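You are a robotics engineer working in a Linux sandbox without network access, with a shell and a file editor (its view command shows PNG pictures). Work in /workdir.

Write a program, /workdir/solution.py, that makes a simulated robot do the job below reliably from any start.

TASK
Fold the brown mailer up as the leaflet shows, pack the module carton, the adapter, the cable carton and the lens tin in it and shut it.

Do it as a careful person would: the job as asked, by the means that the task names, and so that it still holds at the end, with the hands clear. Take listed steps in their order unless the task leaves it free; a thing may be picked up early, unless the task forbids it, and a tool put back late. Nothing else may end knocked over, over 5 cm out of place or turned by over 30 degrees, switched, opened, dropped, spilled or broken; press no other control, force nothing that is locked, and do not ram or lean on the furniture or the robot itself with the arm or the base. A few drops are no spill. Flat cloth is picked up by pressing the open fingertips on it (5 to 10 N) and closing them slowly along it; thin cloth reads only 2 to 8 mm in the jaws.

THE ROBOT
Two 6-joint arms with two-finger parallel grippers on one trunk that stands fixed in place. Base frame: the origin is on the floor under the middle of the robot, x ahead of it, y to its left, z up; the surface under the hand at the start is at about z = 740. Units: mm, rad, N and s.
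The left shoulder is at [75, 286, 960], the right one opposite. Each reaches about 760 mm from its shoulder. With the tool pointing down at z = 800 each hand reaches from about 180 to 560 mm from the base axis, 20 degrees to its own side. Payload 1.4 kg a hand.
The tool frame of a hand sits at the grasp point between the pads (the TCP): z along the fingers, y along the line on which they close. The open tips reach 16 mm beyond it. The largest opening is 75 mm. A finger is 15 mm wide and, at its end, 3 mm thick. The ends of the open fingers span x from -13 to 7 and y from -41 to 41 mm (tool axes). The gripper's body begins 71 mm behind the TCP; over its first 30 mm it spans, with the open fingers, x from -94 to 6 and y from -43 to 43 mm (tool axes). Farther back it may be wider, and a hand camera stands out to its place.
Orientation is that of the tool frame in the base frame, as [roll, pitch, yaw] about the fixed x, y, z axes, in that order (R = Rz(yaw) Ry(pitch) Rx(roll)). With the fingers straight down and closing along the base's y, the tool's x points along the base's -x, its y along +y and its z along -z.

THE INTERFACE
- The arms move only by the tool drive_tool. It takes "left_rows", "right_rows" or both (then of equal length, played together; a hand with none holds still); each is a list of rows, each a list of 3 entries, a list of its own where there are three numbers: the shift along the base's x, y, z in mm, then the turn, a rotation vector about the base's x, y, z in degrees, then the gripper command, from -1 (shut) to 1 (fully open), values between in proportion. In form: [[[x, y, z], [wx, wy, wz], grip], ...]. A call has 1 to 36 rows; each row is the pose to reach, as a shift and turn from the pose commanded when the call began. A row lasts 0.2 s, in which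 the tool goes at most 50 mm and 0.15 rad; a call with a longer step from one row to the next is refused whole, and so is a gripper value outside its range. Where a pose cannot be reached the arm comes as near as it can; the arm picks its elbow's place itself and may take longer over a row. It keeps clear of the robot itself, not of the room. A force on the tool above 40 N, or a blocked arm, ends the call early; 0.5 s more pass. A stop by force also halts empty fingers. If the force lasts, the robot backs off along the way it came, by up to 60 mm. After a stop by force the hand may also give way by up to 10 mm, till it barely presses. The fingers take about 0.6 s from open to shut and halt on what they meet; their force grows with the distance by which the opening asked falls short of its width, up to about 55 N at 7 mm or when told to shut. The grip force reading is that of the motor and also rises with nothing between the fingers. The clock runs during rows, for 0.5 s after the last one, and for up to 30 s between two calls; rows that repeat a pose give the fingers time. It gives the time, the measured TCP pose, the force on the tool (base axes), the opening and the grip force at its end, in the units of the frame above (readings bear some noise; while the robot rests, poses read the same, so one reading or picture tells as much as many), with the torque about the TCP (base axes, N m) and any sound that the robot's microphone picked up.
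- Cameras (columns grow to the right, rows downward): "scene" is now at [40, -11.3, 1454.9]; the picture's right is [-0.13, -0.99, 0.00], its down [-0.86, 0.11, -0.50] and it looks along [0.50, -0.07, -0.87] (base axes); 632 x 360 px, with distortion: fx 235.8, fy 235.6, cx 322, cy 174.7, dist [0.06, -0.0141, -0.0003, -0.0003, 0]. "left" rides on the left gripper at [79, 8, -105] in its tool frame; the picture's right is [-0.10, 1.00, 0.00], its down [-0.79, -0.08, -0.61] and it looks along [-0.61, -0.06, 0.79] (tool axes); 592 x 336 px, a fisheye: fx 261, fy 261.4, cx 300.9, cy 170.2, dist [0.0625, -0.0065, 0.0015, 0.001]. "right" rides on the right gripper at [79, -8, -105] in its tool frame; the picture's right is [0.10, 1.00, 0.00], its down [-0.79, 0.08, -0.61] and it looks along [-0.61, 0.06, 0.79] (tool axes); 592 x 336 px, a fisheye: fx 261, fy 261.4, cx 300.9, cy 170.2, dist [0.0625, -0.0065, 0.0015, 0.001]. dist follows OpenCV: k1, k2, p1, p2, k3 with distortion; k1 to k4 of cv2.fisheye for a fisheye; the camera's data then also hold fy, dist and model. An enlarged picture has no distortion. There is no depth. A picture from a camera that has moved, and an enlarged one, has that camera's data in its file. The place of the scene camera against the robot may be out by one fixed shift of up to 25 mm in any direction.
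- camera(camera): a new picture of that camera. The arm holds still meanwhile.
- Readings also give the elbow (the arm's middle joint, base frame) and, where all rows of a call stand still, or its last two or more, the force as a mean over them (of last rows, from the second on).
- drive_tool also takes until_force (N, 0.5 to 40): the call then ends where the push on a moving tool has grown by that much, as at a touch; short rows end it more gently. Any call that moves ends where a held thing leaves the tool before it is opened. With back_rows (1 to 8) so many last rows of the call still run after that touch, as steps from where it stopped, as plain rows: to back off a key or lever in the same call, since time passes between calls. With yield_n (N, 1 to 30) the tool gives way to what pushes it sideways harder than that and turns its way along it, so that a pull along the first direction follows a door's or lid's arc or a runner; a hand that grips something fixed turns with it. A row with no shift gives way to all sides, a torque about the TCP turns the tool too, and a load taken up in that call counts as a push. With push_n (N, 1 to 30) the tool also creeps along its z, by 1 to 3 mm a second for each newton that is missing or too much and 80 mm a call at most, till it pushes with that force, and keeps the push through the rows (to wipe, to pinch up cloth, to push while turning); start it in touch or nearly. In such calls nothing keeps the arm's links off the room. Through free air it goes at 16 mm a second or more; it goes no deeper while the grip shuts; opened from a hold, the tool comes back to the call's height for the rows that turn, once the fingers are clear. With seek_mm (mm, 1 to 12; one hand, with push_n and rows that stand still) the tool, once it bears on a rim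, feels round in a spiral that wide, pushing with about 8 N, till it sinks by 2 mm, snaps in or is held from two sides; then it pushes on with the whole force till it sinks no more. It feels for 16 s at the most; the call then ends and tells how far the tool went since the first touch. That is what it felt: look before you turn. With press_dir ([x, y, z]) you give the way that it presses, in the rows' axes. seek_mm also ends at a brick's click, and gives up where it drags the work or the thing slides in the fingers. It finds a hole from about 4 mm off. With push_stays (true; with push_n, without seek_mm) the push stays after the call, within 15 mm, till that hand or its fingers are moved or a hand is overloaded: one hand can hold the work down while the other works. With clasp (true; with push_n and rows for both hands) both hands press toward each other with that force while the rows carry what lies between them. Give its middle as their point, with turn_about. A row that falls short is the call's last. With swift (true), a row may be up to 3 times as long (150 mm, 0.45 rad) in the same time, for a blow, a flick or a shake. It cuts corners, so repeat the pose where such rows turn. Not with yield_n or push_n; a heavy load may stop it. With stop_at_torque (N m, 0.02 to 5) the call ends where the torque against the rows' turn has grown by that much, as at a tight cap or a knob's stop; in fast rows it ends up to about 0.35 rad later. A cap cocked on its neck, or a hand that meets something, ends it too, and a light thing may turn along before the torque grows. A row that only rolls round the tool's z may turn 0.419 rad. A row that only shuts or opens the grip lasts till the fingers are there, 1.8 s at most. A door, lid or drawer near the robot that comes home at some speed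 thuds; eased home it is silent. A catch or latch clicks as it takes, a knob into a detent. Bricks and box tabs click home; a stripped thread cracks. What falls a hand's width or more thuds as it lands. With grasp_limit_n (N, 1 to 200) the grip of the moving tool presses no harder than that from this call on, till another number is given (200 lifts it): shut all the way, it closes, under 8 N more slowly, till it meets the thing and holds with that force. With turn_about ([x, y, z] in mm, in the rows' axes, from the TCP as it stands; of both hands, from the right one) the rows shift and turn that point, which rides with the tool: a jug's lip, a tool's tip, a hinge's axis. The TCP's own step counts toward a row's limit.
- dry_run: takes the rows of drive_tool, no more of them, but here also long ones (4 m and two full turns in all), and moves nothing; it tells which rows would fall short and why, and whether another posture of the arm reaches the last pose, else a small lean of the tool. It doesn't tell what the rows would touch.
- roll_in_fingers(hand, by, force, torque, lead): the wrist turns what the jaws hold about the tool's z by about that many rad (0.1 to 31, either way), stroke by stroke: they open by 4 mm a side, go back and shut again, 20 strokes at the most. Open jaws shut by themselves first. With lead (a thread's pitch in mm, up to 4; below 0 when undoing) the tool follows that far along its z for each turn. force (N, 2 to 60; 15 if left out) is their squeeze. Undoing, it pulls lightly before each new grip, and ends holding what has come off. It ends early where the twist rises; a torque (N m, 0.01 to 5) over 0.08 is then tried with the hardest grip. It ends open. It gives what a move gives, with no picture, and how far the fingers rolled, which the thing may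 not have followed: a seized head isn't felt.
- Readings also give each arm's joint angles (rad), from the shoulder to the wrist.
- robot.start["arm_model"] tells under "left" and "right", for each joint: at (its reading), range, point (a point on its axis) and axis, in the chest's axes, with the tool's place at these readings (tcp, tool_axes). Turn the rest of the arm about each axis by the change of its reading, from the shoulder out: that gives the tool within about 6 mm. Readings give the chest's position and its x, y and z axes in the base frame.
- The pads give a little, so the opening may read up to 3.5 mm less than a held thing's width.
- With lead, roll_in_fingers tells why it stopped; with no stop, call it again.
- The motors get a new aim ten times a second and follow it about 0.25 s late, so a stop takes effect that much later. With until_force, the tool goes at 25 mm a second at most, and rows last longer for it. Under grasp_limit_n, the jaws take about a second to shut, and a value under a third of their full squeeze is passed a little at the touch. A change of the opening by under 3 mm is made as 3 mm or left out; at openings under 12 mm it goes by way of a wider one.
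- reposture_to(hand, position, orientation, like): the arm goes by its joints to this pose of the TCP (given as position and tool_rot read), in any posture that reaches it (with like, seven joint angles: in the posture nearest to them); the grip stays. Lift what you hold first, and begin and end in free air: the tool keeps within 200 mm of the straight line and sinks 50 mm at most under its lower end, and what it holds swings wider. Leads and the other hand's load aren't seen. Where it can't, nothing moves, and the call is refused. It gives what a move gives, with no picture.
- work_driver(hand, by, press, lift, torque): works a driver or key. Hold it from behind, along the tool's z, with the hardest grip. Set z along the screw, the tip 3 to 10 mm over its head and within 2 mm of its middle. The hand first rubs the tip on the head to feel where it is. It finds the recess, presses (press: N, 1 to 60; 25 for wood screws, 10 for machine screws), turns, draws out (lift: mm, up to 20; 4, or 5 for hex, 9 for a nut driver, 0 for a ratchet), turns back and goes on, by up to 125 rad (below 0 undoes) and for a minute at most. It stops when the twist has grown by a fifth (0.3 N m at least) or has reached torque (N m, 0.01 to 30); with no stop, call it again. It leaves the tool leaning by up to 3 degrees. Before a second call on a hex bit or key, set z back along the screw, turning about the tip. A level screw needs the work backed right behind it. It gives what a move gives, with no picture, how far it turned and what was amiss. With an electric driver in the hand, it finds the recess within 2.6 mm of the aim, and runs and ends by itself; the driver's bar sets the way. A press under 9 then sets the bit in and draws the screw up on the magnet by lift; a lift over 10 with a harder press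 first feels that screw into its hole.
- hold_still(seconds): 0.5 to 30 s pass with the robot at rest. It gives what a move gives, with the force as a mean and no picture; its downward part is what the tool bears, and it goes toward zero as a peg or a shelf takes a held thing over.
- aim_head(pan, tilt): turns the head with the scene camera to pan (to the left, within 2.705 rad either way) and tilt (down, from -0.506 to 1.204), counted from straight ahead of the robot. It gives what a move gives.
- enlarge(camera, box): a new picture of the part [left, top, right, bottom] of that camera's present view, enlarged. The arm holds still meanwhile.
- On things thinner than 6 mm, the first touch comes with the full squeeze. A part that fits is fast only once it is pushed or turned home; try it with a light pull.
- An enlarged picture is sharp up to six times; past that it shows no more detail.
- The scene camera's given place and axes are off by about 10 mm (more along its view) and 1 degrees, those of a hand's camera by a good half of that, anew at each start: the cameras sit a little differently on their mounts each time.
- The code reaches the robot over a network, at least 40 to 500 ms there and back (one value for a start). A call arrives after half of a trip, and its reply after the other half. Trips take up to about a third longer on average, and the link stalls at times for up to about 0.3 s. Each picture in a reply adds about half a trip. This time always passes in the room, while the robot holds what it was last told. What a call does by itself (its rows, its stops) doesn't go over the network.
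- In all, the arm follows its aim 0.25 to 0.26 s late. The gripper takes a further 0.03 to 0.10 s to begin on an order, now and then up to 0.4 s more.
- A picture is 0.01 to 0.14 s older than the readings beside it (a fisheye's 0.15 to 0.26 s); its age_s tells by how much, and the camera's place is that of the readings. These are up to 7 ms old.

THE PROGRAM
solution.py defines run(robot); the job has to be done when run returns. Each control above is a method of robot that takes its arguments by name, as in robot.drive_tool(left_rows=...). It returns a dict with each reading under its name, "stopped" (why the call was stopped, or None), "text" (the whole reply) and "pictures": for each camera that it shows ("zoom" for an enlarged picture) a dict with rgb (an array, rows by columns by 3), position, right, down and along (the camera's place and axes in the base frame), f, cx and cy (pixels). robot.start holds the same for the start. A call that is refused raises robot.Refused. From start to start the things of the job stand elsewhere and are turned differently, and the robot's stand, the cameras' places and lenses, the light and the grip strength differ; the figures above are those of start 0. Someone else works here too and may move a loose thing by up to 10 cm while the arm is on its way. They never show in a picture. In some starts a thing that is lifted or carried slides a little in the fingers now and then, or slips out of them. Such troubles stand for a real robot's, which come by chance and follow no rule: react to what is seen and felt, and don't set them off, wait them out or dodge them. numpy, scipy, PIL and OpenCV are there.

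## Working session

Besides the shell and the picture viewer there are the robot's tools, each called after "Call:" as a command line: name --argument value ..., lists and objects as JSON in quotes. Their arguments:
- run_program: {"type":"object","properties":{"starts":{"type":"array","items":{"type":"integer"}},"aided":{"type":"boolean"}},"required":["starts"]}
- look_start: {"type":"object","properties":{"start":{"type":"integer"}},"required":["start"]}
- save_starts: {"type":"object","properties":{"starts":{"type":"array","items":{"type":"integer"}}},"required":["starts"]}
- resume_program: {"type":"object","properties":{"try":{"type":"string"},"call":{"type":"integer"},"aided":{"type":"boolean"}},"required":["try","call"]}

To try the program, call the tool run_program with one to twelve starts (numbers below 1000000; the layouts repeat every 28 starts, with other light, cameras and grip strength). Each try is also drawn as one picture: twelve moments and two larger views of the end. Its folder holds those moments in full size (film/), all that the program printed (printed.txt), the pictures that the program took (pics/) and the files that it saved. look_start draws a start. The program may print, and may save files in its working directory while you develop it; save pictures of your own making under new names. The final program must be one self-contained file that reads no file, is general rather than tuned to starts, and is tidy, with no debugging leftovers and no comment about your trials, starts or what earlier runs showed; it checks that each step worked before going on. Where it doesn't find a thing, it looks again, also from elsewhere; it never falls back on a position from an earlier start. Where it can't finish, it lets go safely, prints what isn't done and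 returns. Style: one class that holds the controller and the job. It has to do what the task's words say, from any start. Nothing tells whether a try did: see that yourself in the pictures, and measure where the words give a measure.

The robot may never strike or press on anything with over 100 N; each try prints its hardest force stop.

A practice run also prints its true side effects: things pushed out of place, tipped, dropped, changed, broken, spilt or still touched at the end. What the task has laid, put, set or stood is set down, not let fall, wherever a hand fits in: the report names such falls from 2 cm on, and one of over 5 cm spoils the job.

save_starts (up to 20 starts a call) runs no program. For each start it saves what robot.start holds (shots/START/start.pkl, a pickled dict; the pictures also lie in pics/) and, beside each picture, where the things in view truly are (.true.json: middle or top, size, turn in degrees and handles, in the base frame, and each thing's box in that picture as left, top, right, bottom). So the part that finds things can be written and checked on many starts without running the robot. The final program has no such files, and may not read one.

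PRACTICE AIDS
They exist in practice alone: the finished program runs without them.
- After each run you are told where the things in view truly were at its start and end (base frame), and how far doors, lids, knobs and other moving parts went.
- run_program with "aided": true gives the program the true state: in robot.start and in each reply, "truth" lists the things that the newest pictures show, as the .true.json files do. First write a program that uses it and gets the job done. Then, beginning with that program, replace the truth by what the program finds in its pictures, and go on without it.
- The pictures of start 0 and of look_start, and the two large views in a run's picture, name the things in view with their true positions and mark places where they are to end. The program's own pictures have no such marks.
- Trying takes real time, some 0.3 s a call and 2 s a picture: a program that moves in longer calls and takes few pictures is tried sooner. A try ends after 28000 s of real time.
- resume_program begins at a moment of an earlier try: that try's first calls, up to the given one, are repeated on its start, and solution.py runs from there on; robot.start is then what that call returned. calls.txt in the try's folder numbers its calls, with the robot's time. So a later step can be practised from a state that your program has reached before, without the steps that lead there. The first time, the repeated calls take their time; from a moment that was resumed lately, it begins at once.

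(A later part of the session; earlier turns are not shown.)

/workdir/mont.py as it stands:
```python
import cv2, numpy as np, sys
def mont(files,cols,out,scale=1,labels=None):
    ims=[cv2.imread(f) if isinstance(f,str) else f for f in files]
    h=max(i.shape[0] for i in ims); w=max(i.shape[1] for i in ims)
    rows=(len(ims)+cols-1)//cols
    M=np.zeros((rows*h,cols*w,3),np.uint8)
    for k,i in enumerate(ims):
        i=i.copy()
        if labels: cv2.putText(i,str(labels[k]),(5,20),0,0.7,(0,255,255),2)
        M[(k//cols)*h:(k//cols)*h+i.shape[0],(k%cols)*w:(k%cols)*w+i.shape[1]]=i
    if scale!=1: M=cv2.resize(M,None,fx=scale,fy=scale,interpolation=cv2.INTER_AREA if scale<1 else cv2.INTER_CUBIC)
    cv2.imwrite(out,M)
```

View /workdir/tmp/a.png

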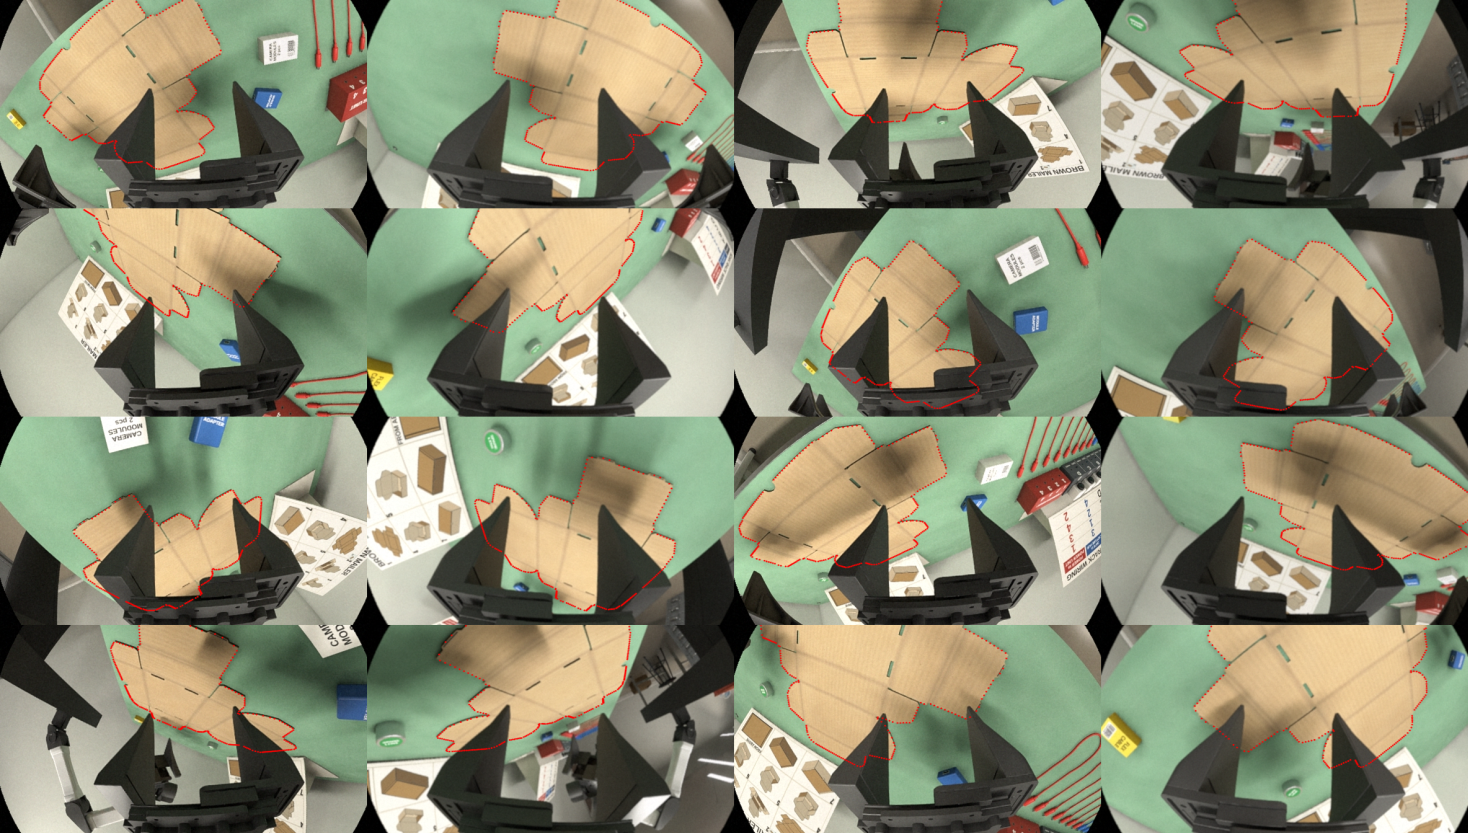

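```bash
cd /workdir && ls && cat src/a_head.py
```

```text
a1.py
a2.py
a3.py
a4.py
a5.py
build.py
core.py
e1.py
fake.py
geo.py
lib.py
model.py
mont.py
off.py
pics
reach.py
runs
shots
solution.py
src
start0
tmp
v.py
x.py
"""Folds a roll-end mailer from its flat blank, packs four things in it and shuts it.

Lengths are in mm and angles in degrees, but for joint angles and rotation vectors (rad).
A pose is a 4x4 matrix. A hand's pose is that of its fingertips. The mailer's frame has its
origin in the middle of the floor panel, u along the front wall, v toward the lid and w up.
"""
from collections import namedtuple

import cv2
import numpy as np
from scipy.optimize import least_squares
from scipy.spatial.transform import Rotation

HANDS = ("left", "right")
SIDE = {"left": -1, "right": 1}
JOINTS = [0, 1, 3, 4, 5, 6]
TIP = 16.0
LAG = np.radians([0.2, 0.45, 0.45, 0.45, 0.4, 0.35])
STIFFNESS = np.array([80.0, 80.0, 80.0, 10.0, 10.0, 10.0])
CARD = 3.0

HALF_OUTLINE = [
    (0, -102.8), (5.5, -104.3), (9.5, -108.3), (11, -113.8), (95, -113.8), (95, -112.2),
    (121.6, -110.3), (146.3, -96.3), (146.3, -63), (142.8, -59.3), (142.8, -58), (156.2, -58),
    (156.2, -53.8), (218, -50.8), (218, -41), (220.8, -38.5), (220.8, -21), (218, -18.5),
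    (218, 18.5), (220.8, 21), (220.8, 38.5), (218, 41), (218, 50.8), (156.2, 53.8), (156.2, 58),
    (142.8, 58), (142.8, 59.3), (146.3, 63), (146.3, 96.5), (121.6, 110.6), (95, 112.5),
    (95, 114.7), (87.3, 114.7), (87.3, 117.3), (94.8, 118.4), (102.8, 122.2), (110.6, 128.2),
    (120.2, 138.6), (127.4, 148.8), (135.6, 163.4), (135.6, 200.6), (87.3, 217.8), (87.3, 224.2),
    (82.3, 224.2), (82.3, 254), (80.6, 263), (76, 270), (69.6, 274.4), (61, 276.2)]
OUTLINE = np.array(HALF_OUTLINE + [(-u, v) for u, v in HALF_OUTLINE[:0:-1]], float)

Arm = namedtuple("Arm", "at limits points axes tip")
View = namedtuple("View", "rgb pose focal centre dist model")


class Trouble(Exception):
    """A step cannot be done."""


# ---------------------------------------------------------------- poses

def turn(vector):
    return cv2.Rodrigues(np.asarray(vector, float))[0]


def turn_vector(rotation):
    return Rotation.from_matrix(rotation).as_rotvec()


def rot_x(degrees):
    return turn([np.radians(degrees), 0, 0])


def rot_y(degrees):
    return turn([0, np.radians(degrees), 0])


def rot_z(degrees):
    return turn([0, 0, np.radians(degrees)])


def pose(rotation=np.eye(3), at=(0, 0, 0)):
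    matrix = np.eye(4)
    matrix[:3, :3], matrix[:3, 3] = rotation, at
    return matrix


def invert(matrix):
    return pose(matrix[:3, :3].T, -matrix[:3, :3].T @ matrix[:3, 3])


def carry(matrix, points):
    return np.asarray(points, float) @ matrix[:3, :3].T + matrix[:3, 3]


def nudge(six):
    return pose(turn(six[3:6]), six[:3])


def gap_between(start, end):
    """Shift and rotation vector that lead from one pose to another."""
    return end[:3, 3] - start[:3, 3], turn_vector(end[:3, :3] @ start[:3, :3].T)


def blend(start, end, share):
    shift, spin = gap_between(start, end)
    return pose(turn(spin * share) @ start[:3, :3], start[:3, 3] + shift * share)


def squared(matrix):
    left, _, right = np.linalg.svd(matrix)
    return left @ right


def unit(vector):
    vector = np.asarray(vector, float)
    return vector / (np.linalg.norm(vector, axis=-1, keepdims=True) + 1e-12)


def heading(matrix):
    return np.degrees(np.arctan2(matrix[1, 0], matrix[0, 0]))


def wrap(degrees):
    return (degrees + 180) % 360 - 180


def aim(along, camera_side):
    """Hand rotation with the fingers along one direction and the camera toward another."""
    z = unit(along)
    y = unit(np.cross(z, camera_side))
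    return np.column_stack([np.cross(y, z), y, z])


# ---------------------------------------------------------------- arms

def make_arm(model, chest):
    tool = pose(squared(np.array(model["tool_axes"]).T), np.add(model["tcp"], chest))
    return Arm(np.array(model["at"])[JOINTS], np.array(model["range"])[JOINTS],
               np.array(model["point"])[JOINTS] + chest, unit(np.array(model["axis"])[JOINTS]),
               tool @ pose(at=(0, 0, TIP)))


def chain(arm, angles):
    """Fingertip pose, and a point on and the direction of each joint's axis."""
    link, points, axes = np.eye(4), np.empty((6, 3)), np.empty((6, 3))
    for i in range(6):
        points[i], axes[i] = carry(link, arm.points[i]), link[:3, :3] @ arm.axes[i]
        rotation = turn(arm.axes[i] * (angles[i] - arm.at[i]))
        link = link @ pose(rotation, arm.points[i] - rotation @ arm.points[i])
    return link @ arm.tip, points, axes


def forward(arm, angles):
    return chain(arm, angles)[0]


def jacobian(arm, angles):
    tip, points, axes = chain(arm, angles)
    return tip, np.vstack([np.cross(axes, tip[:3, 3] - points).T, axes.T])


def inverse(arm, goal, angles, margin=0.03):
    """Joint angles near the given ones that reach the goal, or None."""
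    weight = np.array([1, 1, 1, 200, 200, 200.0])
    low, high = arm.limits[:, 0] + margin, arm.limits[:, 1] - margin
    for _ in range(40):
        tip, jac = jacobian(arm, angles)
        error = np.concatenate(gap_between(tip, goal)) * weight
        if np.abs(error).max() < 0.05:
            return angles
        jac = jac * weight[:, None]
        step = np.linalg.solve(jac.T @ jac + 25 * np.eye(6), jac.T @ error)
        angles = np.clip(angles + step * min(1, 0.4 / np.abs(step).max()), low, high)
    return None


# ---------------------------------------------------------------- pictures

def make_view(picture):
    axes = squared(np.array([picture["right"], picture["down"], picture["along"]], float).T)
    return View(picture["rgb"], pose(axes, picture["position"]),
                np.array([picture["f"], picture.get("fy", picture["f"])]),
                np.array([picture["cx"], picture["cy"]]), picture.get("dist"), picture.get("model"))


def project(view, points, camera=None):
    """Pixels of points in the base frame."""
    local = carry(invert(view.pose if camera is None else camera), points)
    k = view.dist
    if view.model == "fisheye":
        radius = np.hypot(local[..., 0], local[..., 1]) + 1e-9
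        t = np.arctan2(radius, local[..., 2])
        bent = t * (1 + t**2 * (k[0] + t**2 * (k[1] + t**2 * (k[2] + t**2 * k[3]))))
        flat = local[..., :2] * (bent / radius)[..., None]
    else:
        flat = local[..., :2] / np.maximum(local[..., 2:], 1e-3)
        if view.model:
            r2 = np.minimum((flat**2).sum(-1, keepdims=True), 4)
            flat = flat * (1 + k[0] * r2 + k[1] * r2**2 + k[4] * r2**3)
    return flat * view.focal + view.centre


def sample(image, pixels):
    pixels = np.clip(pixels, -1e4, 1e4).astype(np.float32)
    return cv2.remap(image, pixels[..., 0], pixels[..., 1], cv2.INTER_LINEAR)


def top_view(view, corner, size, step, height):
    """The picture laid on a level plane; rows run along x and columns along y."""
    x, y = np.meshgrid(np.arange(0, size[0], step), np.arange(0, size[1], step), indexing="ij")
    grid = np.stack([x + corner[0], y + corner[1], np.full(x.shape, height)], -1)
    return sample(view.rgb, project(view, grid))


def card_map(rgb):
    """+1 on brown card, -1 on the green mat, 0 elsewhere."""
    r, g, b = np.moveaxis(rgb.astype(np.float32), -1, 0)
    total = r + g + b + 30
    brown = ((r - g) / total > 0.015) & ((g - b) / total > 0.02) & (b > 0.35 * r) & (total > 150)
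    green = ((g - r) / total > 0.03) & (g > b) & (total > 110)
    return brown.astype(np.float32) - green


def outline_marks(polygon, step=5.0):
    """Points along an anticlockwise outline, with its direction and outward normal there."""
    points, along = [], []
    for start, end in zip(polygon, np.roll(polygon, -1, 0)):
        length = np.linalg.norm(end - start)
        if length >= 7:
            count = max(1, int((length - 3) / step))
            shares = (1.5 + (length - 3) * (np.arange(count) + 0.5) / count) / length
            points += [start + (end - start) * share for share in shares]
            along += [(end - start) / length] * count
    points, along = np.array(points), np.array(along)
    zero = np.zeros(len(points))
    return np.c_[points, zero], np.c_[along, zero], np.c_[along[:, 1], -along[:, 0], zero]


def find_card_edges(view, points, along, outward, reach):
    """Looks across each expected edge for a step from card to mat."""
    pixels = project(view, points)
    tangent = project(view, points + along) - pixels
    normal = unit(np.c_[tangent[:, 1], -tangent[:, 0]])
    normal *= np.sign((normal * (project(view, points + outward) - pixels)).sum(1))[:, None]
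    steps = np.arange(-reach - 4, reach + 4.01, 0.5)
    image = cv2.GaussianBlur(view.rgb.astype(np.float32), (0, 0), 0.7)
    strip = sample(image, pixels[:, None] + normal[:, None] * steps[None, :, None])
    kind = card_map(strip)
    fall = strip[:, 6:-10, 0] - strip[:, 10:-6, 0]
    score = fall / (strip[:, 6:-10, 0] + 20) * (kind[:, 2:-14] > 0) * (kind[:, 16:] < 0)
    rows, best = np.arange(len(points)), score.argmax(1)
    found = (score[rows, best] > 0.05) & (best > 0) & (best < score.shape[1] - 1)
    best = np.clip(best, 1, score.shape[1] - 2)
    a, b, c = (fall[rows, best + k] for k in (-1, 0, 1))
    offset = steps[8:-8][best] + 0.5 * np.clip(0.5 * (a - c) / np.minimum(a - 2 * b + c, -1e-6), -1, 1)
    return found, (pixels + normal * offset[:, None])[found], normal[found]


def blank_marks(blank):
    points, along, outward = outline_marks(OUTLINE)
    return (carry(blank, points + (0, 0, CARD / 2)), along @ blank[:3, :3].T,
            outward @ blank[:3, :3].T)


def locate_camera(view, blank):
    """The camera's pose as the flat blank shows it, with the covariance of that; or None."""
    points, along, outward = blank_marks(blank)
    kind = cv2.GaussianBlur(card_map(view.rgb), (0, 0), 2)
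    probes = np.stack([points - 7 * outward, points + 7 * outward])
    swings = np.radians(np.arange(-7.5, 7.6, 1.25))

    def contrast(camera):
        inside, outside = sample(kind, project(view, probes, camera))
        return (np.maximum(inside, 0) * np.maximum(-outside, 0)).sum()

    view = view._replace(pose=max((view.pose @ pose(turn([a, b, c])) for a in swings for b in swings
                                   for c in swings[2:-2:2]), key=contrast))
    for reach in np.array([14, 10, 6, 3, 3]) * max(1, view.focal[0] / 400):
        found, pixels, normal = find_card_edges(view, points, along, outward, round(reach))
        if found.sum() < 50:
            return None

        def misfit(six):
            seen = project(view, points[found], view.pose @ nudge(six))
            return np.r_[((seen - pixels) * normal).sum(1), six[:3] * 0.03, six[3:] * 6]

        fit = least_squares(misfit, np.zeros(6), loss="cauchy", f_scale=max(0.5, reach / 6),
                            x_scale=[1, 1, 1, 0.01, 0.01, 0.01])
        view = view._replace(pose=view.pose @ nudge(fit.x))
    if np.median(np.abs(fit.fun)) > 0.5:
        return None
    return view.pose, np.linalg.inv(fit.jac.T @ fit.jac + 1e-6 * np.eye(6))
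```

```bash
cd /workdir && cat src/b_ctl.py && cat src/dev.py && cat build.py && cat x.py
```

```text
class Packer:
    """The controller of both arms and the job."""

    def __init__(self, robot):
        self.robot = robot
        self.reading = robot.start
        chest = np.array(robot.start["chest position"])
        self.arms = {h: make_arm(robot.start["arm_model"][h], chest) for h in HANDS}
        self.offset = {h: np.zeros(6) for h in HANDS}
        self.mount = {h: invert(self.read_pose(h)) @ make_view(robot.start["pictures"][h]).pose
                      for h in HANDS}
        self.head_fix = np.eye(4)
        self.table = 740.0
        self.box = None
        self.grip = {h: 1.0 for h in HANDS}
        self.sent, self.wanted, self.push, self.lead = {}, {}, {}, {}
        for hand in HANDS:
            self.forget_aim(hand)

    # ------------------------------------------------------------ moving

    def read_angles(self, hand):
        return np.array(self.reading[hand + "_joint angles"])[JOINTS]

    def read_pose(self, hand):
        rotation = Rotation.from_euler("xyz", self.reading[hand + "_tool_rot"]).as_matrix()
        return pose(rotation, self.reading[hand + "_position"]) @ pose(at=(0, 0, TIP))

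    def actual(self, hand):
        """Where the fingertips are, by the calibrated arm."""
        return forward(self.arms[hand], self.read_angles(hand) + self.offset[hand])

    def goal(self, hand):
        """Where the fingertips were last sent."""
        return forward(self.arms[hand], self.wanted[hand] + self.offset[hand])

    def forget_aim(self, hand):
        self.wanted[hand] = self.read_angles(hand)
        self.sent[hand] = forward(self.arms[hand], self.wanted[hand])
        self.push[hand], self.lead[hand] = np.zeros(3), np.zeros(6)

    def solve(self, hand, goal, near=None, margin=0.03):
        """Joint readings at which the fingertips are truly at the goal, or None."""
        arm, offset = self.arms[hand], self.offset[hand]
        arm = arm._replace(at=arm.at - offset)
        return inverse(arm, goal, self.wanted[hand] if near is None else near, margin)

    def plan(self, ways, speed):
        """Rows of (joint angles, push, grip) for each hand, through the ways' stations in step."""
        rows = {h: [] for h in ways}
        state = {h: (self.goal(h), self.push[h], self.grip[h]) for h in ways}
        angles = dict(self.wanted)
        for index in range(max(len(way) for way in ways.values())):
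            ends, count = {}, 1
            for hand, way in ways.items():
                station = way[min(index, len(way) - 1)]
                start, push, grip = state[hand]
                ends[hand] = (station.get("pose", start), np.array(station.get("push", push), float),
                              station.get("grip", grip))
                shift, spin = gap_between(start, ends[hand][0])
                need = (np.linalg.norm(shift) + 2 * np.linalg.norm(ends[hand][1] - push)) / speed
                need = max(need, np.linalg.norm(spin) / min(0.11, 0.012 * speed),
                           station.get("rows", 3 * abs(ends[hand][2] - grip) / 2))
                count = max(count, int(np.ceil(need - 1e-6)))
            for hand in ways:
                (start, push, grip), (end, end_push, end_grip) = state[hand], ends[hand]
                for share in np.arange(1, count + 1) / count:
                    angles[hand] = self.solve(hand, blend(start, end, share), angles[hand])
                    if angles[hand] is None:
                        raise Trouble(f"the {hand} hand cannot reach {np.round(end[:3, 3])}")
                    rows[hand].append((angles[hand], push + (end_push - push) * share,
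                                       grip + (end_grip - grip) * share))
                state[hand] = ends[hand]
        return rows

    def command(self, hand, angles, push):
        """The pose to ask for: it leads the joints' friction and winds them up for the push."""
        arm = self.arms[hand]
        self.lead[hand] = np.clip(self.lead[hand] + 3 * (angles - self.wanted[hand]), -LAG, LAG)
        self.wanted[hand], self.push[hand] = angles, push
        wind_up = jacobian(arm, angles)[1][:3].T @ push / 1000 / STIFFNESS
        asked = np.clip(angles + self.lead[hand] + wind_up, arm.limits[:, 0] + 0.015,
                        arm.limits[:, 1] - 0.015)
        return forward(arm, asked)

    def move(self, speed=30.0, **ways):
        """Leads hands through stations, at `speed` mm a row. A station is a dict that may give
        a pose, a push (N, base axes) to exert there, a grip and a least number of rows."""
        rows = self.plan(ways, speed)
        asked = {}
        for hand in ways:
            asked[hand] = [(self.command(hand, angles, push), grip) for angles, push, grip in rows[hand]]
        self.send(asked)

    def send(self, asked, **options):
        back = pose(at=(0, 0, -TIP))
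        count = len(next(iter(asked.values())))
        for first in range(0, count, 36):
            for hand, rows in asked.items():
                origin, table = self.sent[hand] @ back, []
                for tip, grip in rows[first:first + 36]:
                    shift, spin = gap_between(origin, tip @ back)
                    table.append([shift.tolist(), np.degrees(spin).tolist(), float(np.clip(grip, -1, 1))])
                options[hand + "_rows"] = table
                self.sent[hand], self.grip[hand] = tip, grip
            self.reading = self.robot.drive_tool(**options)
            if self.reading["stopped"] or "out of reach" in self.reading["text"]:
                for hand in asked:
                    self.forget_aim(hand)
                raise Trouble("a move was cut short: " + self.reading["text"])

    def settle(self, *hands, within=1.0):
        """Trims the command of free hands until they read what was wanted."""
        for _ in range(3):
            asked = {}
            for hand in hands:
                shift, spin = gap_between(self.actual(hand), self.goal(hand))
                if np.linalg.norm(shift) > within:
                    sent = self.sent[hand]
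                    asked[hand] = [(pose(sent[:3, :3], sent[:3, 3] + 0.8 * shift), self.grip[hand])]
            if not asked:
                return
            self.send(asked)

    def park(self, *hands):
        """Lifts the hands and takes them out of the head camera's way."""
        ways = {}
        for hand in hands or HANDS:
            now = self.goal(hand)
            aside = pose(aim((0, 0, -1), (-1, 0, 0)), (250, -SIDE[hand] * 400, self.table + 220))
            high = blend(now, aside, 0.3)
            high[2, 3] = max(high[2, 3], self.table + 150)
            ways[hand] = [dict(pose=high, push=(0, 0, 0)), dict(pose=aside)]
        self.move(speed=40, **ways)

    # ------------------------------------------------------------ looking

    def look(self, camera="scene"):
        view = make_view(self.robot.camera(camera=camera)["pictures"][camera])
        if camera == "scene":
            self.scene = view
            return view._replace(pose=view.pose @ self.head_fix)
        return view._replace(pose=self.actual(camera) @ self.mount[camera])

    def zoom(self, points):
        """An enlarged head picture that holds the points."""
        pixels = project(self.scene, points, self.scene.pose @ self.head_fix)
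        height, width = self.scene.rgb.shape[:2]
        middle = (pixels.min(0) + pixels.max(0)) / 2
        half = np.array([width, height]) / 2 * np.clip((np.ptp(pixels, axis=0) / (width, height)).max(), 1 / 6, 1)
        middle = np.clip(middle, half, (width, height) - half)
        box = [int(round(edge)) for edge in np.r_[middle - half, middle + half]]
        view = make_view(self.robot.enlarge(camera="scene", box=box)["pictures"]["zoom"])
        return view._replace(pose=view.pose @ self.head_fix)

    def search_blank(self):
        """The flat blank's rough pose, by matching its shape anywhere on the table."""
        step, corner, half = 4.0, (-100, -800), 75
        kind = card_map(top_view(self.look(), corner, (1300, 1600), step, self.table))
        best = (0, None)
        for yaw in range(0, 360, 3):
            corners = carry(pose(rot_z(yaw)), np.c_[OUTLINE, 0 * OUTLINE[:, 0]])
            shape = np.zeros((2 * half + 1,) * 2, np.float32)
            cv2.fillPoly(shape, [np.int32(np.round(corners[:, 1::-1] / step)) + half], 1)
            area = shape.sum()
            shape = 2 * shape - cv2.dilate(shape, np.ones((11, 11)))
            score = cv2.matchTemplate(np.maximum(kind, 0), shape, cv2.TM_CCORR) / area
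            cell = np.array(np.unravel_index(score.argmax(), score.shape))
            if score.max() > best[0]:
                at = (cell + half) * step + corner
                best = (score.max(), pose(rot_z(yaw), (*at, self.table + CARD / 2)))
        return best[1] if best[0] > 0.55 else None

    def around_blank(self, margin=25):
        rim = OUTLINE + margin * unit(OUTLINE - (0, 60))
        return carry(self.box, np.c_[rim, 0 * rim[:, 0]])

    def calibrate(self):
        """Finds the joints' zero errors and the cameras' seats from views of the flat blank."""
        head = self.zoom(self.around_blank(45))
        head_seen = locate_camera(head, self.box)
        if head_seen is None:
            raise Trouble("the flat mailer cannot be made out")
        seen = {h: [] for h in HANDS}
        middle = carry(self.box, (0, 50, 0))
        # ahead, outward, height, yaw, lean forward, lean inward
        for x, y, z, yaw, ahead, inward in [
                (-60, 150, 130, 20, 0, 0), (-40, 130, 90, 75, 15, 30), (-90, 150, 80, -15, 30, 35),
                (-70, 190, 110, 40, -15, 5), (20, 210, 90, 100, 25, 10), (-120, 140, 100, 10, 25, -12),
                (-40, 170, 70, 60, -5, 45), (-50, 140, 80, -30, 5, 15)]:
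            ways = {}
            for hand in HANDS:
                s = SIDE[hand]
                rotation = rot_x(s * inward) @ rot_y(-ahead) @ rot_z(s * yaw) @ aim((0, 0, -1), (-1, 0, 0))
                at = np.array([min(middle[0], 470) + x, 0.5 * middle[1] - s * y, self.table + z])
                for _ in range(8):
                    try:
                        way = [dict(pose=pose(rotation, at))]
                        if self.solve(hand, way[0]["pose"], margin=0.12) is not None:
                            self.plan({hand: way}, 30)
                            ways[hand] = way
                            break
                    except Trouble:
                        pass
                    at += (-10, -s * 15, 0)
            if ways:
                self.move(**{h: way + [dict(rows=1)] for h, way in ways.items()})
            for hand in ways:
                found = locate_camera(self.look(hand), self.box)
                if found is not None:
                    seen[hand].append((self.read_angles(hand), *found))
        if min(len(views) for views in seen.values()) < 4:
            raise Trouble("the hands' cameras do not see the flat mailer")
        self.fit_calibration(seen, head.pose, head_seen[0])

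    def fit_calibration(self, seen, head_read, head_seen):
        spread = np.r_[([0.025] * 6 + [4] * 3 + [0.01] * 3) * 2, 30, 30, 2, 0.05]
        play = np.diag([0.8] * 3 + [0.003] * 3) ** 2
        whiten = {h: [np.linalg.inv(np.linalg.cholesky(cov + play)) for _, _, cov in seen[h]] for h in HANDS}

        def world(x):
            blank = pose(turn([0, 0, x[27]]) @ self.box[:3, :3], self.box[:3, 3] + x[24:27])
            return blank @ invert(self.box)

        def misfit(x):
            parts = [x / spread]
            for hand, own in zip(HANDS, (x[:12], x[12:24])):
                for (angles, camera, _), weight in zip(seen[hand], whiten[hand]):
                    model = forward(self.arms[hand], angles + own[:6]) @ self.mount[hand] @ nudge(own[6:])
                    error = invert(world(x) @ camera) @ model
                    parts.append(weight @ np.r_[error[:3, 3], turn_vector(error[:3, :3])])
            return np.concatenate(parts)

        fit = least_squares(misfit, np.zeros(28), x_scale=spread, loss="soft_l1", f_scale=2)
        for hand, own in zip(HANDS, (fit.x[:12], fit.x[12:24])):
            self.offset[hand], self.mount[hand] = own[:6], self.mount[hand] @ nudge(own[6:])
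        self.head_fix = invert(head_read) @ world(fit.x) @ head_seen
        self.box = world(fit.x) @ self.box
        self.table = self.box[2, 3] - CARD / 2
        self.note("calibration", [len(seen[h]) for h in HANDS], np.degrees(self.offset["left"]), np.degrees(self.offset["right"]), fit.x[6:9], fit.x[18:21], fit.fun[28:].std(), self.box[:3, 3], heading(self.box))

    def get_ready(self):
        self.park()
        for pan, tilt in [(0, 1.0), (0.4, 0.9), (-0.4, 0.9)]:
            self.reading = self.robot.aim_head(pan=pan, tilt=tilt)
            self.box = self.search_blank()
            if self.box is not None:
                return self.calibrate()
        raise Trouble("the flat mailer is not in sight")

    def note(self, *a):
        print(f"[{self.robot.n}]", *[np.round(x, 2).tolist() if isinstance(x, (np.ndarray, float, np.floating)) else x for x in a])

    def mark(self, name):
        import pickle
        d = {k: v for k, v in self.__dict__.items() if k != 'robot'}
        d['reading'] = {k: v for k, v in d['reading'].items() if k != 'pictures'}
        d['arms'] = {h: tuple(a) for h, a in d['arms'].items()}
        d['scene'] = tuple(d['scene']._replace(rgb=d['scene'].rgb * 0))
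        pickle.dump((self.robot.n, d), open(f'mark_{name}.pkl', 'wb'))
        print('MARK', name, 'call', self.robot.n, 'clock', self.reading.get('clock'))

    def tell(self, label='', hands=HANDS, pic=False):
        if pic: self.snap()
        t = self.robot.truth or []
        s = ' '.join(''.join(w[0] for w in x['name'].replace('lid wing','W').replace('wall top','T').replace('outer wall','O').replace('inner wall','I').split()[2:]) + f"={x['now']:.0f}" for x in sorted(t, key=lambda x: x['name']) if 'now' in x)
        m = [x for x in t if x['name'] == 'brown mailer']
        if m: s += f" box{m[0]['centre']} {m[0]['yaw']:.0f} t{m[0]['tilt']}"
        for h in hands:
            B = invert(self.box)
            s += f" | {h[0]} at{np.round(carry(B, self.actual(h)[:3, 3]), 1).tolist()} err{np.round(B[:3,:3] @ (self.actual(h)[:3, 3] - self.goal(h)[:3, 3]), 1).tolist()} F{np.round(B[:3,:3] @ self.reading[h + '_force'],1).tolist()}"
        print(f"[{self.robot.n}] {label}: {s}".replace(', ', ','))

    def snap(self):
        return self.zoom(carry(self.box, [(-230, -130, 0), (230, -130, 0), (-150, 200, 60), (150, 200, 60)]))


class Proxy:
    def __init__(self, robot, n=0):
        self._r, self.n, self.start, self.Refused, self.truth, self.log = robot, n, robot.start, robot.Refused, robot.start.get('truth'), []
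    def __getattr__(self, name):
        f = getattr(self._r, name)
        def call(**k):
            self.n += 1
            r = f(**k)
            self.truth = r.get('truth', self.truth)
            self.log.append((self.n, name, k, {a: b for a, b in r.items() if a != 'pictures'}))
            for line in r['text'].split('\n'):
                if any(w in line.lower() for w in ('sound', 'click', 'thud', 'heard', 'crack')): print(f'[{self.n}] SOUND', line)
            return r
        return call


def run(robot):
    import pickle, base64, zlib, traceback, time
    t0 = time.time()
    if STATE:
        n, d = pickle.loads(zlib.decompress(base64.b64decode(STATE)))
        p = Packer.__new__(Packer); p.__dict__.update(d); p.robot = Proxy(robot, n)
        p.arms = {h: Arm(*a) for h, a in p.arms.items()}; p.scene = View(*p.scene)
    else:
        p = Packer(Proxy(robot))
    try:
        experiment(p)
    except Exception:
        print(traceback.format_exc()[-1800:])
    pickle.dump(p.robot.log, open('log.pkl', 'wb'))
    print('real time', round(time.time() - t0), 'cpu', round(time.process_time()))


def mkst(p):
    def st(R, at, push=None, off=(0, 0, 0), **k):
        B = p.box
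        if push is not None: k['push'] = B[:3, :3] @ np.array(push, float)
        return dict(pose=B @ pose(R, np.array(at, float) - R @ np.array(off, float)), **k)
    return st

def ang(p, name):
    return next((x['now'] for x in p.robot.truth if x['name'] == 'brown mailer ' + name), None)

def refit(p):
    p.park(); v = p.snap(); cam = locate_camera(v, p.box)
    if cam:
        b = v.pose @ invert(cam[0]) @ p.box; p.box = pose(rot_z(heading(b)), (*b[:2, 3], p.table + 1.5))
    p.note('box', cam is not None, p.box[:3, 3], heading(p.box))
"""build.py EXPERIMENT [RUN MARK]: dev solution.py (and core.py for offline use)"""
import sys,glob,base64,zlib,pickle
src=''.join(open(f).read() for f in sorted(glob.glob('/workdir/src/[a-z]_*.py')))+open('/workdir/src/dev.py').read()
open('/workdir/core.py','w').write(src+'\nSTATE=None\n')
if len(sys.argv)>1:
    st=None
    if len(sys.argv)>3:
        d=glob.glob(f'/workdir/runs/{int(sys.argv[2]):03d}_*')[0]; raw=open(f'{d}/mark_{sys.argv[3]}.pkl','rb').read()
        st=base64.b64encode(zlib.compress(raw)).decode(); print('resume',d,'call',pickle.loads(raw)[0])
    open('/workdir/solution.py','w').write(src+'\n\n'+open(sys.argv[1]).read()+f'\nSTATE={st!r}\n')
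def experiment(p):
    if p.box is None:
        p.get_ready(); refit(p); p.mark('cal')
    st=mkst(p)
    RL=aim((0.2,0,-1),(-1,0,0))
    p.move(left=[st(RL,(10,10,50),grip=1),st(RL,(10,10,12))])
    p.move(speed=5,left=[st(RL,(10,10,3)),st(RL,(10,10,3),push=(0,0,-12))]); p.tell('hold',['left']); p.mark('hold')
    def trial(name,R,grip,off,u,N,sp):
        try:
            p.move(right=[dict(pose=pose(at=(0,0,25))@p.goal('right'),push=(0,0,0)),st(R,(u,-126,25),off=off,grip=grip)])
            p.move(speed=4,right=[st(R,(u,-126,8),off=off),st(R,(u,-126,-2),push=(0,0,-1),off=off)])
            out=[]
            def rec():
                a=carry(invert(p.box)@p.actual('right'),off); out.append(f"({a[1]:.1f},{a[2]:.1f}):{ang(p,'front wall'):.1f}")
            rec()
            p.move(speed=3,right=[st(R,(u,-115,-2),off=off),st(R,(u,-115,-2),push=(0,N,-2),off=off)]); rec()
            for w in (6,14,22,30):
                p.move(speed=sp,right=[st(R,(u,-58-np.sqrt(57**2-w*w),w),push=(0,N,0),off=off)]); rec()
                if ang(p,'front wall')<1.5 and w>10: break
            print(name,' '.join(out))
            p.move(speed=8,right=[dict(push=(0,0,0)),st(R,(u,-130,25),off=off)]); p.tell(name,[])
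            return ang(p,'front wall')>3
        except Trouble as e: print(name,str(e)[:100],str(e)[-400:])
    for N in (3.5,5,7):
        if trial(f'side8 N{N}',aim((0,0.12,-1),(1,0,0)),-1,(0,0,0),30,N,4): break
    p.mark('end')
```

View /workdir/start0/pics/000_scene.png

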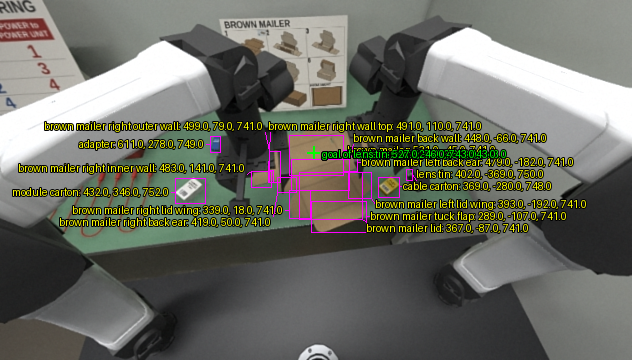

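```bash
cd /workdir && ls runs runs/011* runs/011*/pics runs/013* tmp | head -150; cat fake.py; cat reach.py; cat off.py; cat v.py
```

```text
runs:
003_start7
004_start7
005_start7
006_start4
007_start4
008_start4
009_start4
010_start4
011_start4
012_start4
013_start4
014_start22

runs/011_start4:
calls.txt
film
film.png
log.pkl
mark_edge.pkl
pics
printed.txt
solution.py

runs/011_start4/pics:
047_zoom.json
047_zoom.png
056_zoom.json
056_zoom.png

runs/013_start4:
calls.txt
film
film.png
log.pkl
pics
printed.txt
solution.py

tmp:
a.png
b.png
fit.pkl
m1.png
mosaic.png
sym.png
"""offline check of solution.py: a perfect robot that only follows its commands"""
import sys,runpy,pickle,base64,zlib,numpy as np,os
os.chdir('/workdir/tmp')
g=runpy.run_path('/workdir/solution.py')
n,d=pickle.loads(zlib.decompress(base64.b64decode(g['STATE'])))
P=g['Packer']; p=P.__new__(P); p.__dict__.update(d); p.arms={h:g['Arm'](*a) for h,a in p.arms.items()}
class R:
    n=0; truth=[]
    def hold_still(s,**k): return p.reading
p.robot=R(); trace=[]
def send(asked,**k):
    for h,rows in asked.items():
        p.sent[h],p.grip[h]=rows[-1]
        q=np.zeros(7); q[g['JOINTS']]=p.wanted[h]; p.reading[h+'_joint angles']=q
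    print('  ',*[f"{h[0]} {len(r)} {np.round(p.wanted[h],2)}" for h,r in asked.items()]) if len(sys.argv)>1 else 0
p.send=send; p.tell=p.mark=p.snap=p.look=lambda *a,**k:None
g['experiment'].__globals__['refit']=lambda p:p.park(); g['experiment'].__globals__['ang']=lambda p,n:0.
g['experiment'](p); print('ok')
from core import *
import pickle,sys
d=pickle.load(open('/workdir/shots/4/start.pkl','rb'))
ARM={h:make_arm(d['arm_model'][h],np.array(d['chest position'])) for h in HANDS}
def ik(h,G):
    for q0 in ([0.4,0.9,1.3,0.9,1.5,0.],[0.6,0.8,2.2,-0.5,1.5,0.]):
        q=inverse(ARM[h],G,np.array(q0),0.08)
        if q is not None: return q
def noise(h,q):
    Jm=jacobian(ARM[h],q)[1].copy(); Jm[:3]/=1000
    return np.linalg.norm(np.abs(np.linalg.inv(Jm.T))[:3]@[.6,.6,.6,.1,.1,.1])
def show(at):
    """rows: lean from vertical; columns: azimuth the fingers point to (0 ahead, 90 inward); cell: force noise"""
    print('right hand at',at); az=range(-90,271,30); print('    ',*[f'{a:4d}' for a in az])
    for lean in (0,15,30,45,60,75):
        row=[]
        for a in az:
            z=rot_z(a)@rot_y(-lean)@[0,0,-1.]; best=None
            for r in (0,90,180,270):
                q=ik('right',pose(aim(z,(-0.77,-0.64,-0.9) if lean>5 else (-1,0,0))@rot_z(r),at))
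                if q is not None: best=min(best or 99,noise('right',q))
            row.append(f'{best:4.0f}' if best else '   .')
        print(f'{lean:4d}',*row)
if __name__=='__main__':
    for at in [(280,-70,730),(375,0,745),(375,-100,800),(440,-100,800),(520,-100,760)]: show(at)
"""offline helpers"""
from core import *
import pickle,json,glob,os
from mont import mont
np.set_printoptions(precision=2,suppress=True,linewidth=200)
def rundir(n): return glob.glob(f'/workdir/runs/{int(n):03d}_*')[0]
def load_pic(f):
    j=json.load(open(f[:-4]+'.json')); j['rgb']=cv2.imread(f)[...,::-1].copy(); return j
def own_pics(n):
    """(call, name, args, reading, picture) for each picture call of a run"""
    d=rundir(n); L=pickle.load(open(d+'/log.pkl','rb'))
    f=[x for x in sorted(glob.glob(d+'/pics/*.png')) if not os.path.basename(x).startswith('000')]
    out=[]; last=None
    for c,name,k,r in L:
        if 'left_position' in r: last=r
        if name in('camera','enlarge'): out.append([c,name,k,last])
    return [o+[load_pic(x)] for o,x in zip(out,f[len(f)-len(out):])]
def load_state(n,name):
    _,d=pickle.load(open(f'{rundir(n)}/mark_{name}.pkl','rb'))
    p=Packer.__new__(Packer); p.__dict__.update(d); p.arms={h:Arm(*a) for h,a in p.arms.items()}; p.scene=View(*p.scene)
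    class R: n=0; truth=[]
    p.robot=R(); return p
def draw(view,pts,col=(0,0,255),im=None,cam=None):
    im=view.rgb[...,::-1].copy() if im is None else im
    for u in project(view,pts,cam):
        if np.abs(u).max()<2000: cv2.circle(im,tuple(np.int32(u*8)),6,col,-1,cv2.LINE_AA,3)
    return im
"""v.py RUN [cols] [scale] [first:last or list]: montage of a run's own pictures"""
import sys,glob,os
from mont import *
d=glob.glob(f'/workdir/runs/{int(sys.argv[1]):03d}_*')[0]
f=[x for x in sorted(glob.glob(d+'/pics/*.png')) if not os.path.basename(x).startswith('000')]
cols=int(sys.argv[2]) if len(sys.argv)>2 else 3; sc=float(sys.argv[3]) if len(sys.argv)>3 else 0.8
if len(sys.argv)>4:
    a=sys.argv[4]
    f=eval(f'f[{a}]') if ':' in a else [f[int(i)] for i in a.split(',')]
print(len(f)); mont(f,cols,'/workdir/tmp/a.png',sc,[os.path.basename(x)[:3] for x in f])
```

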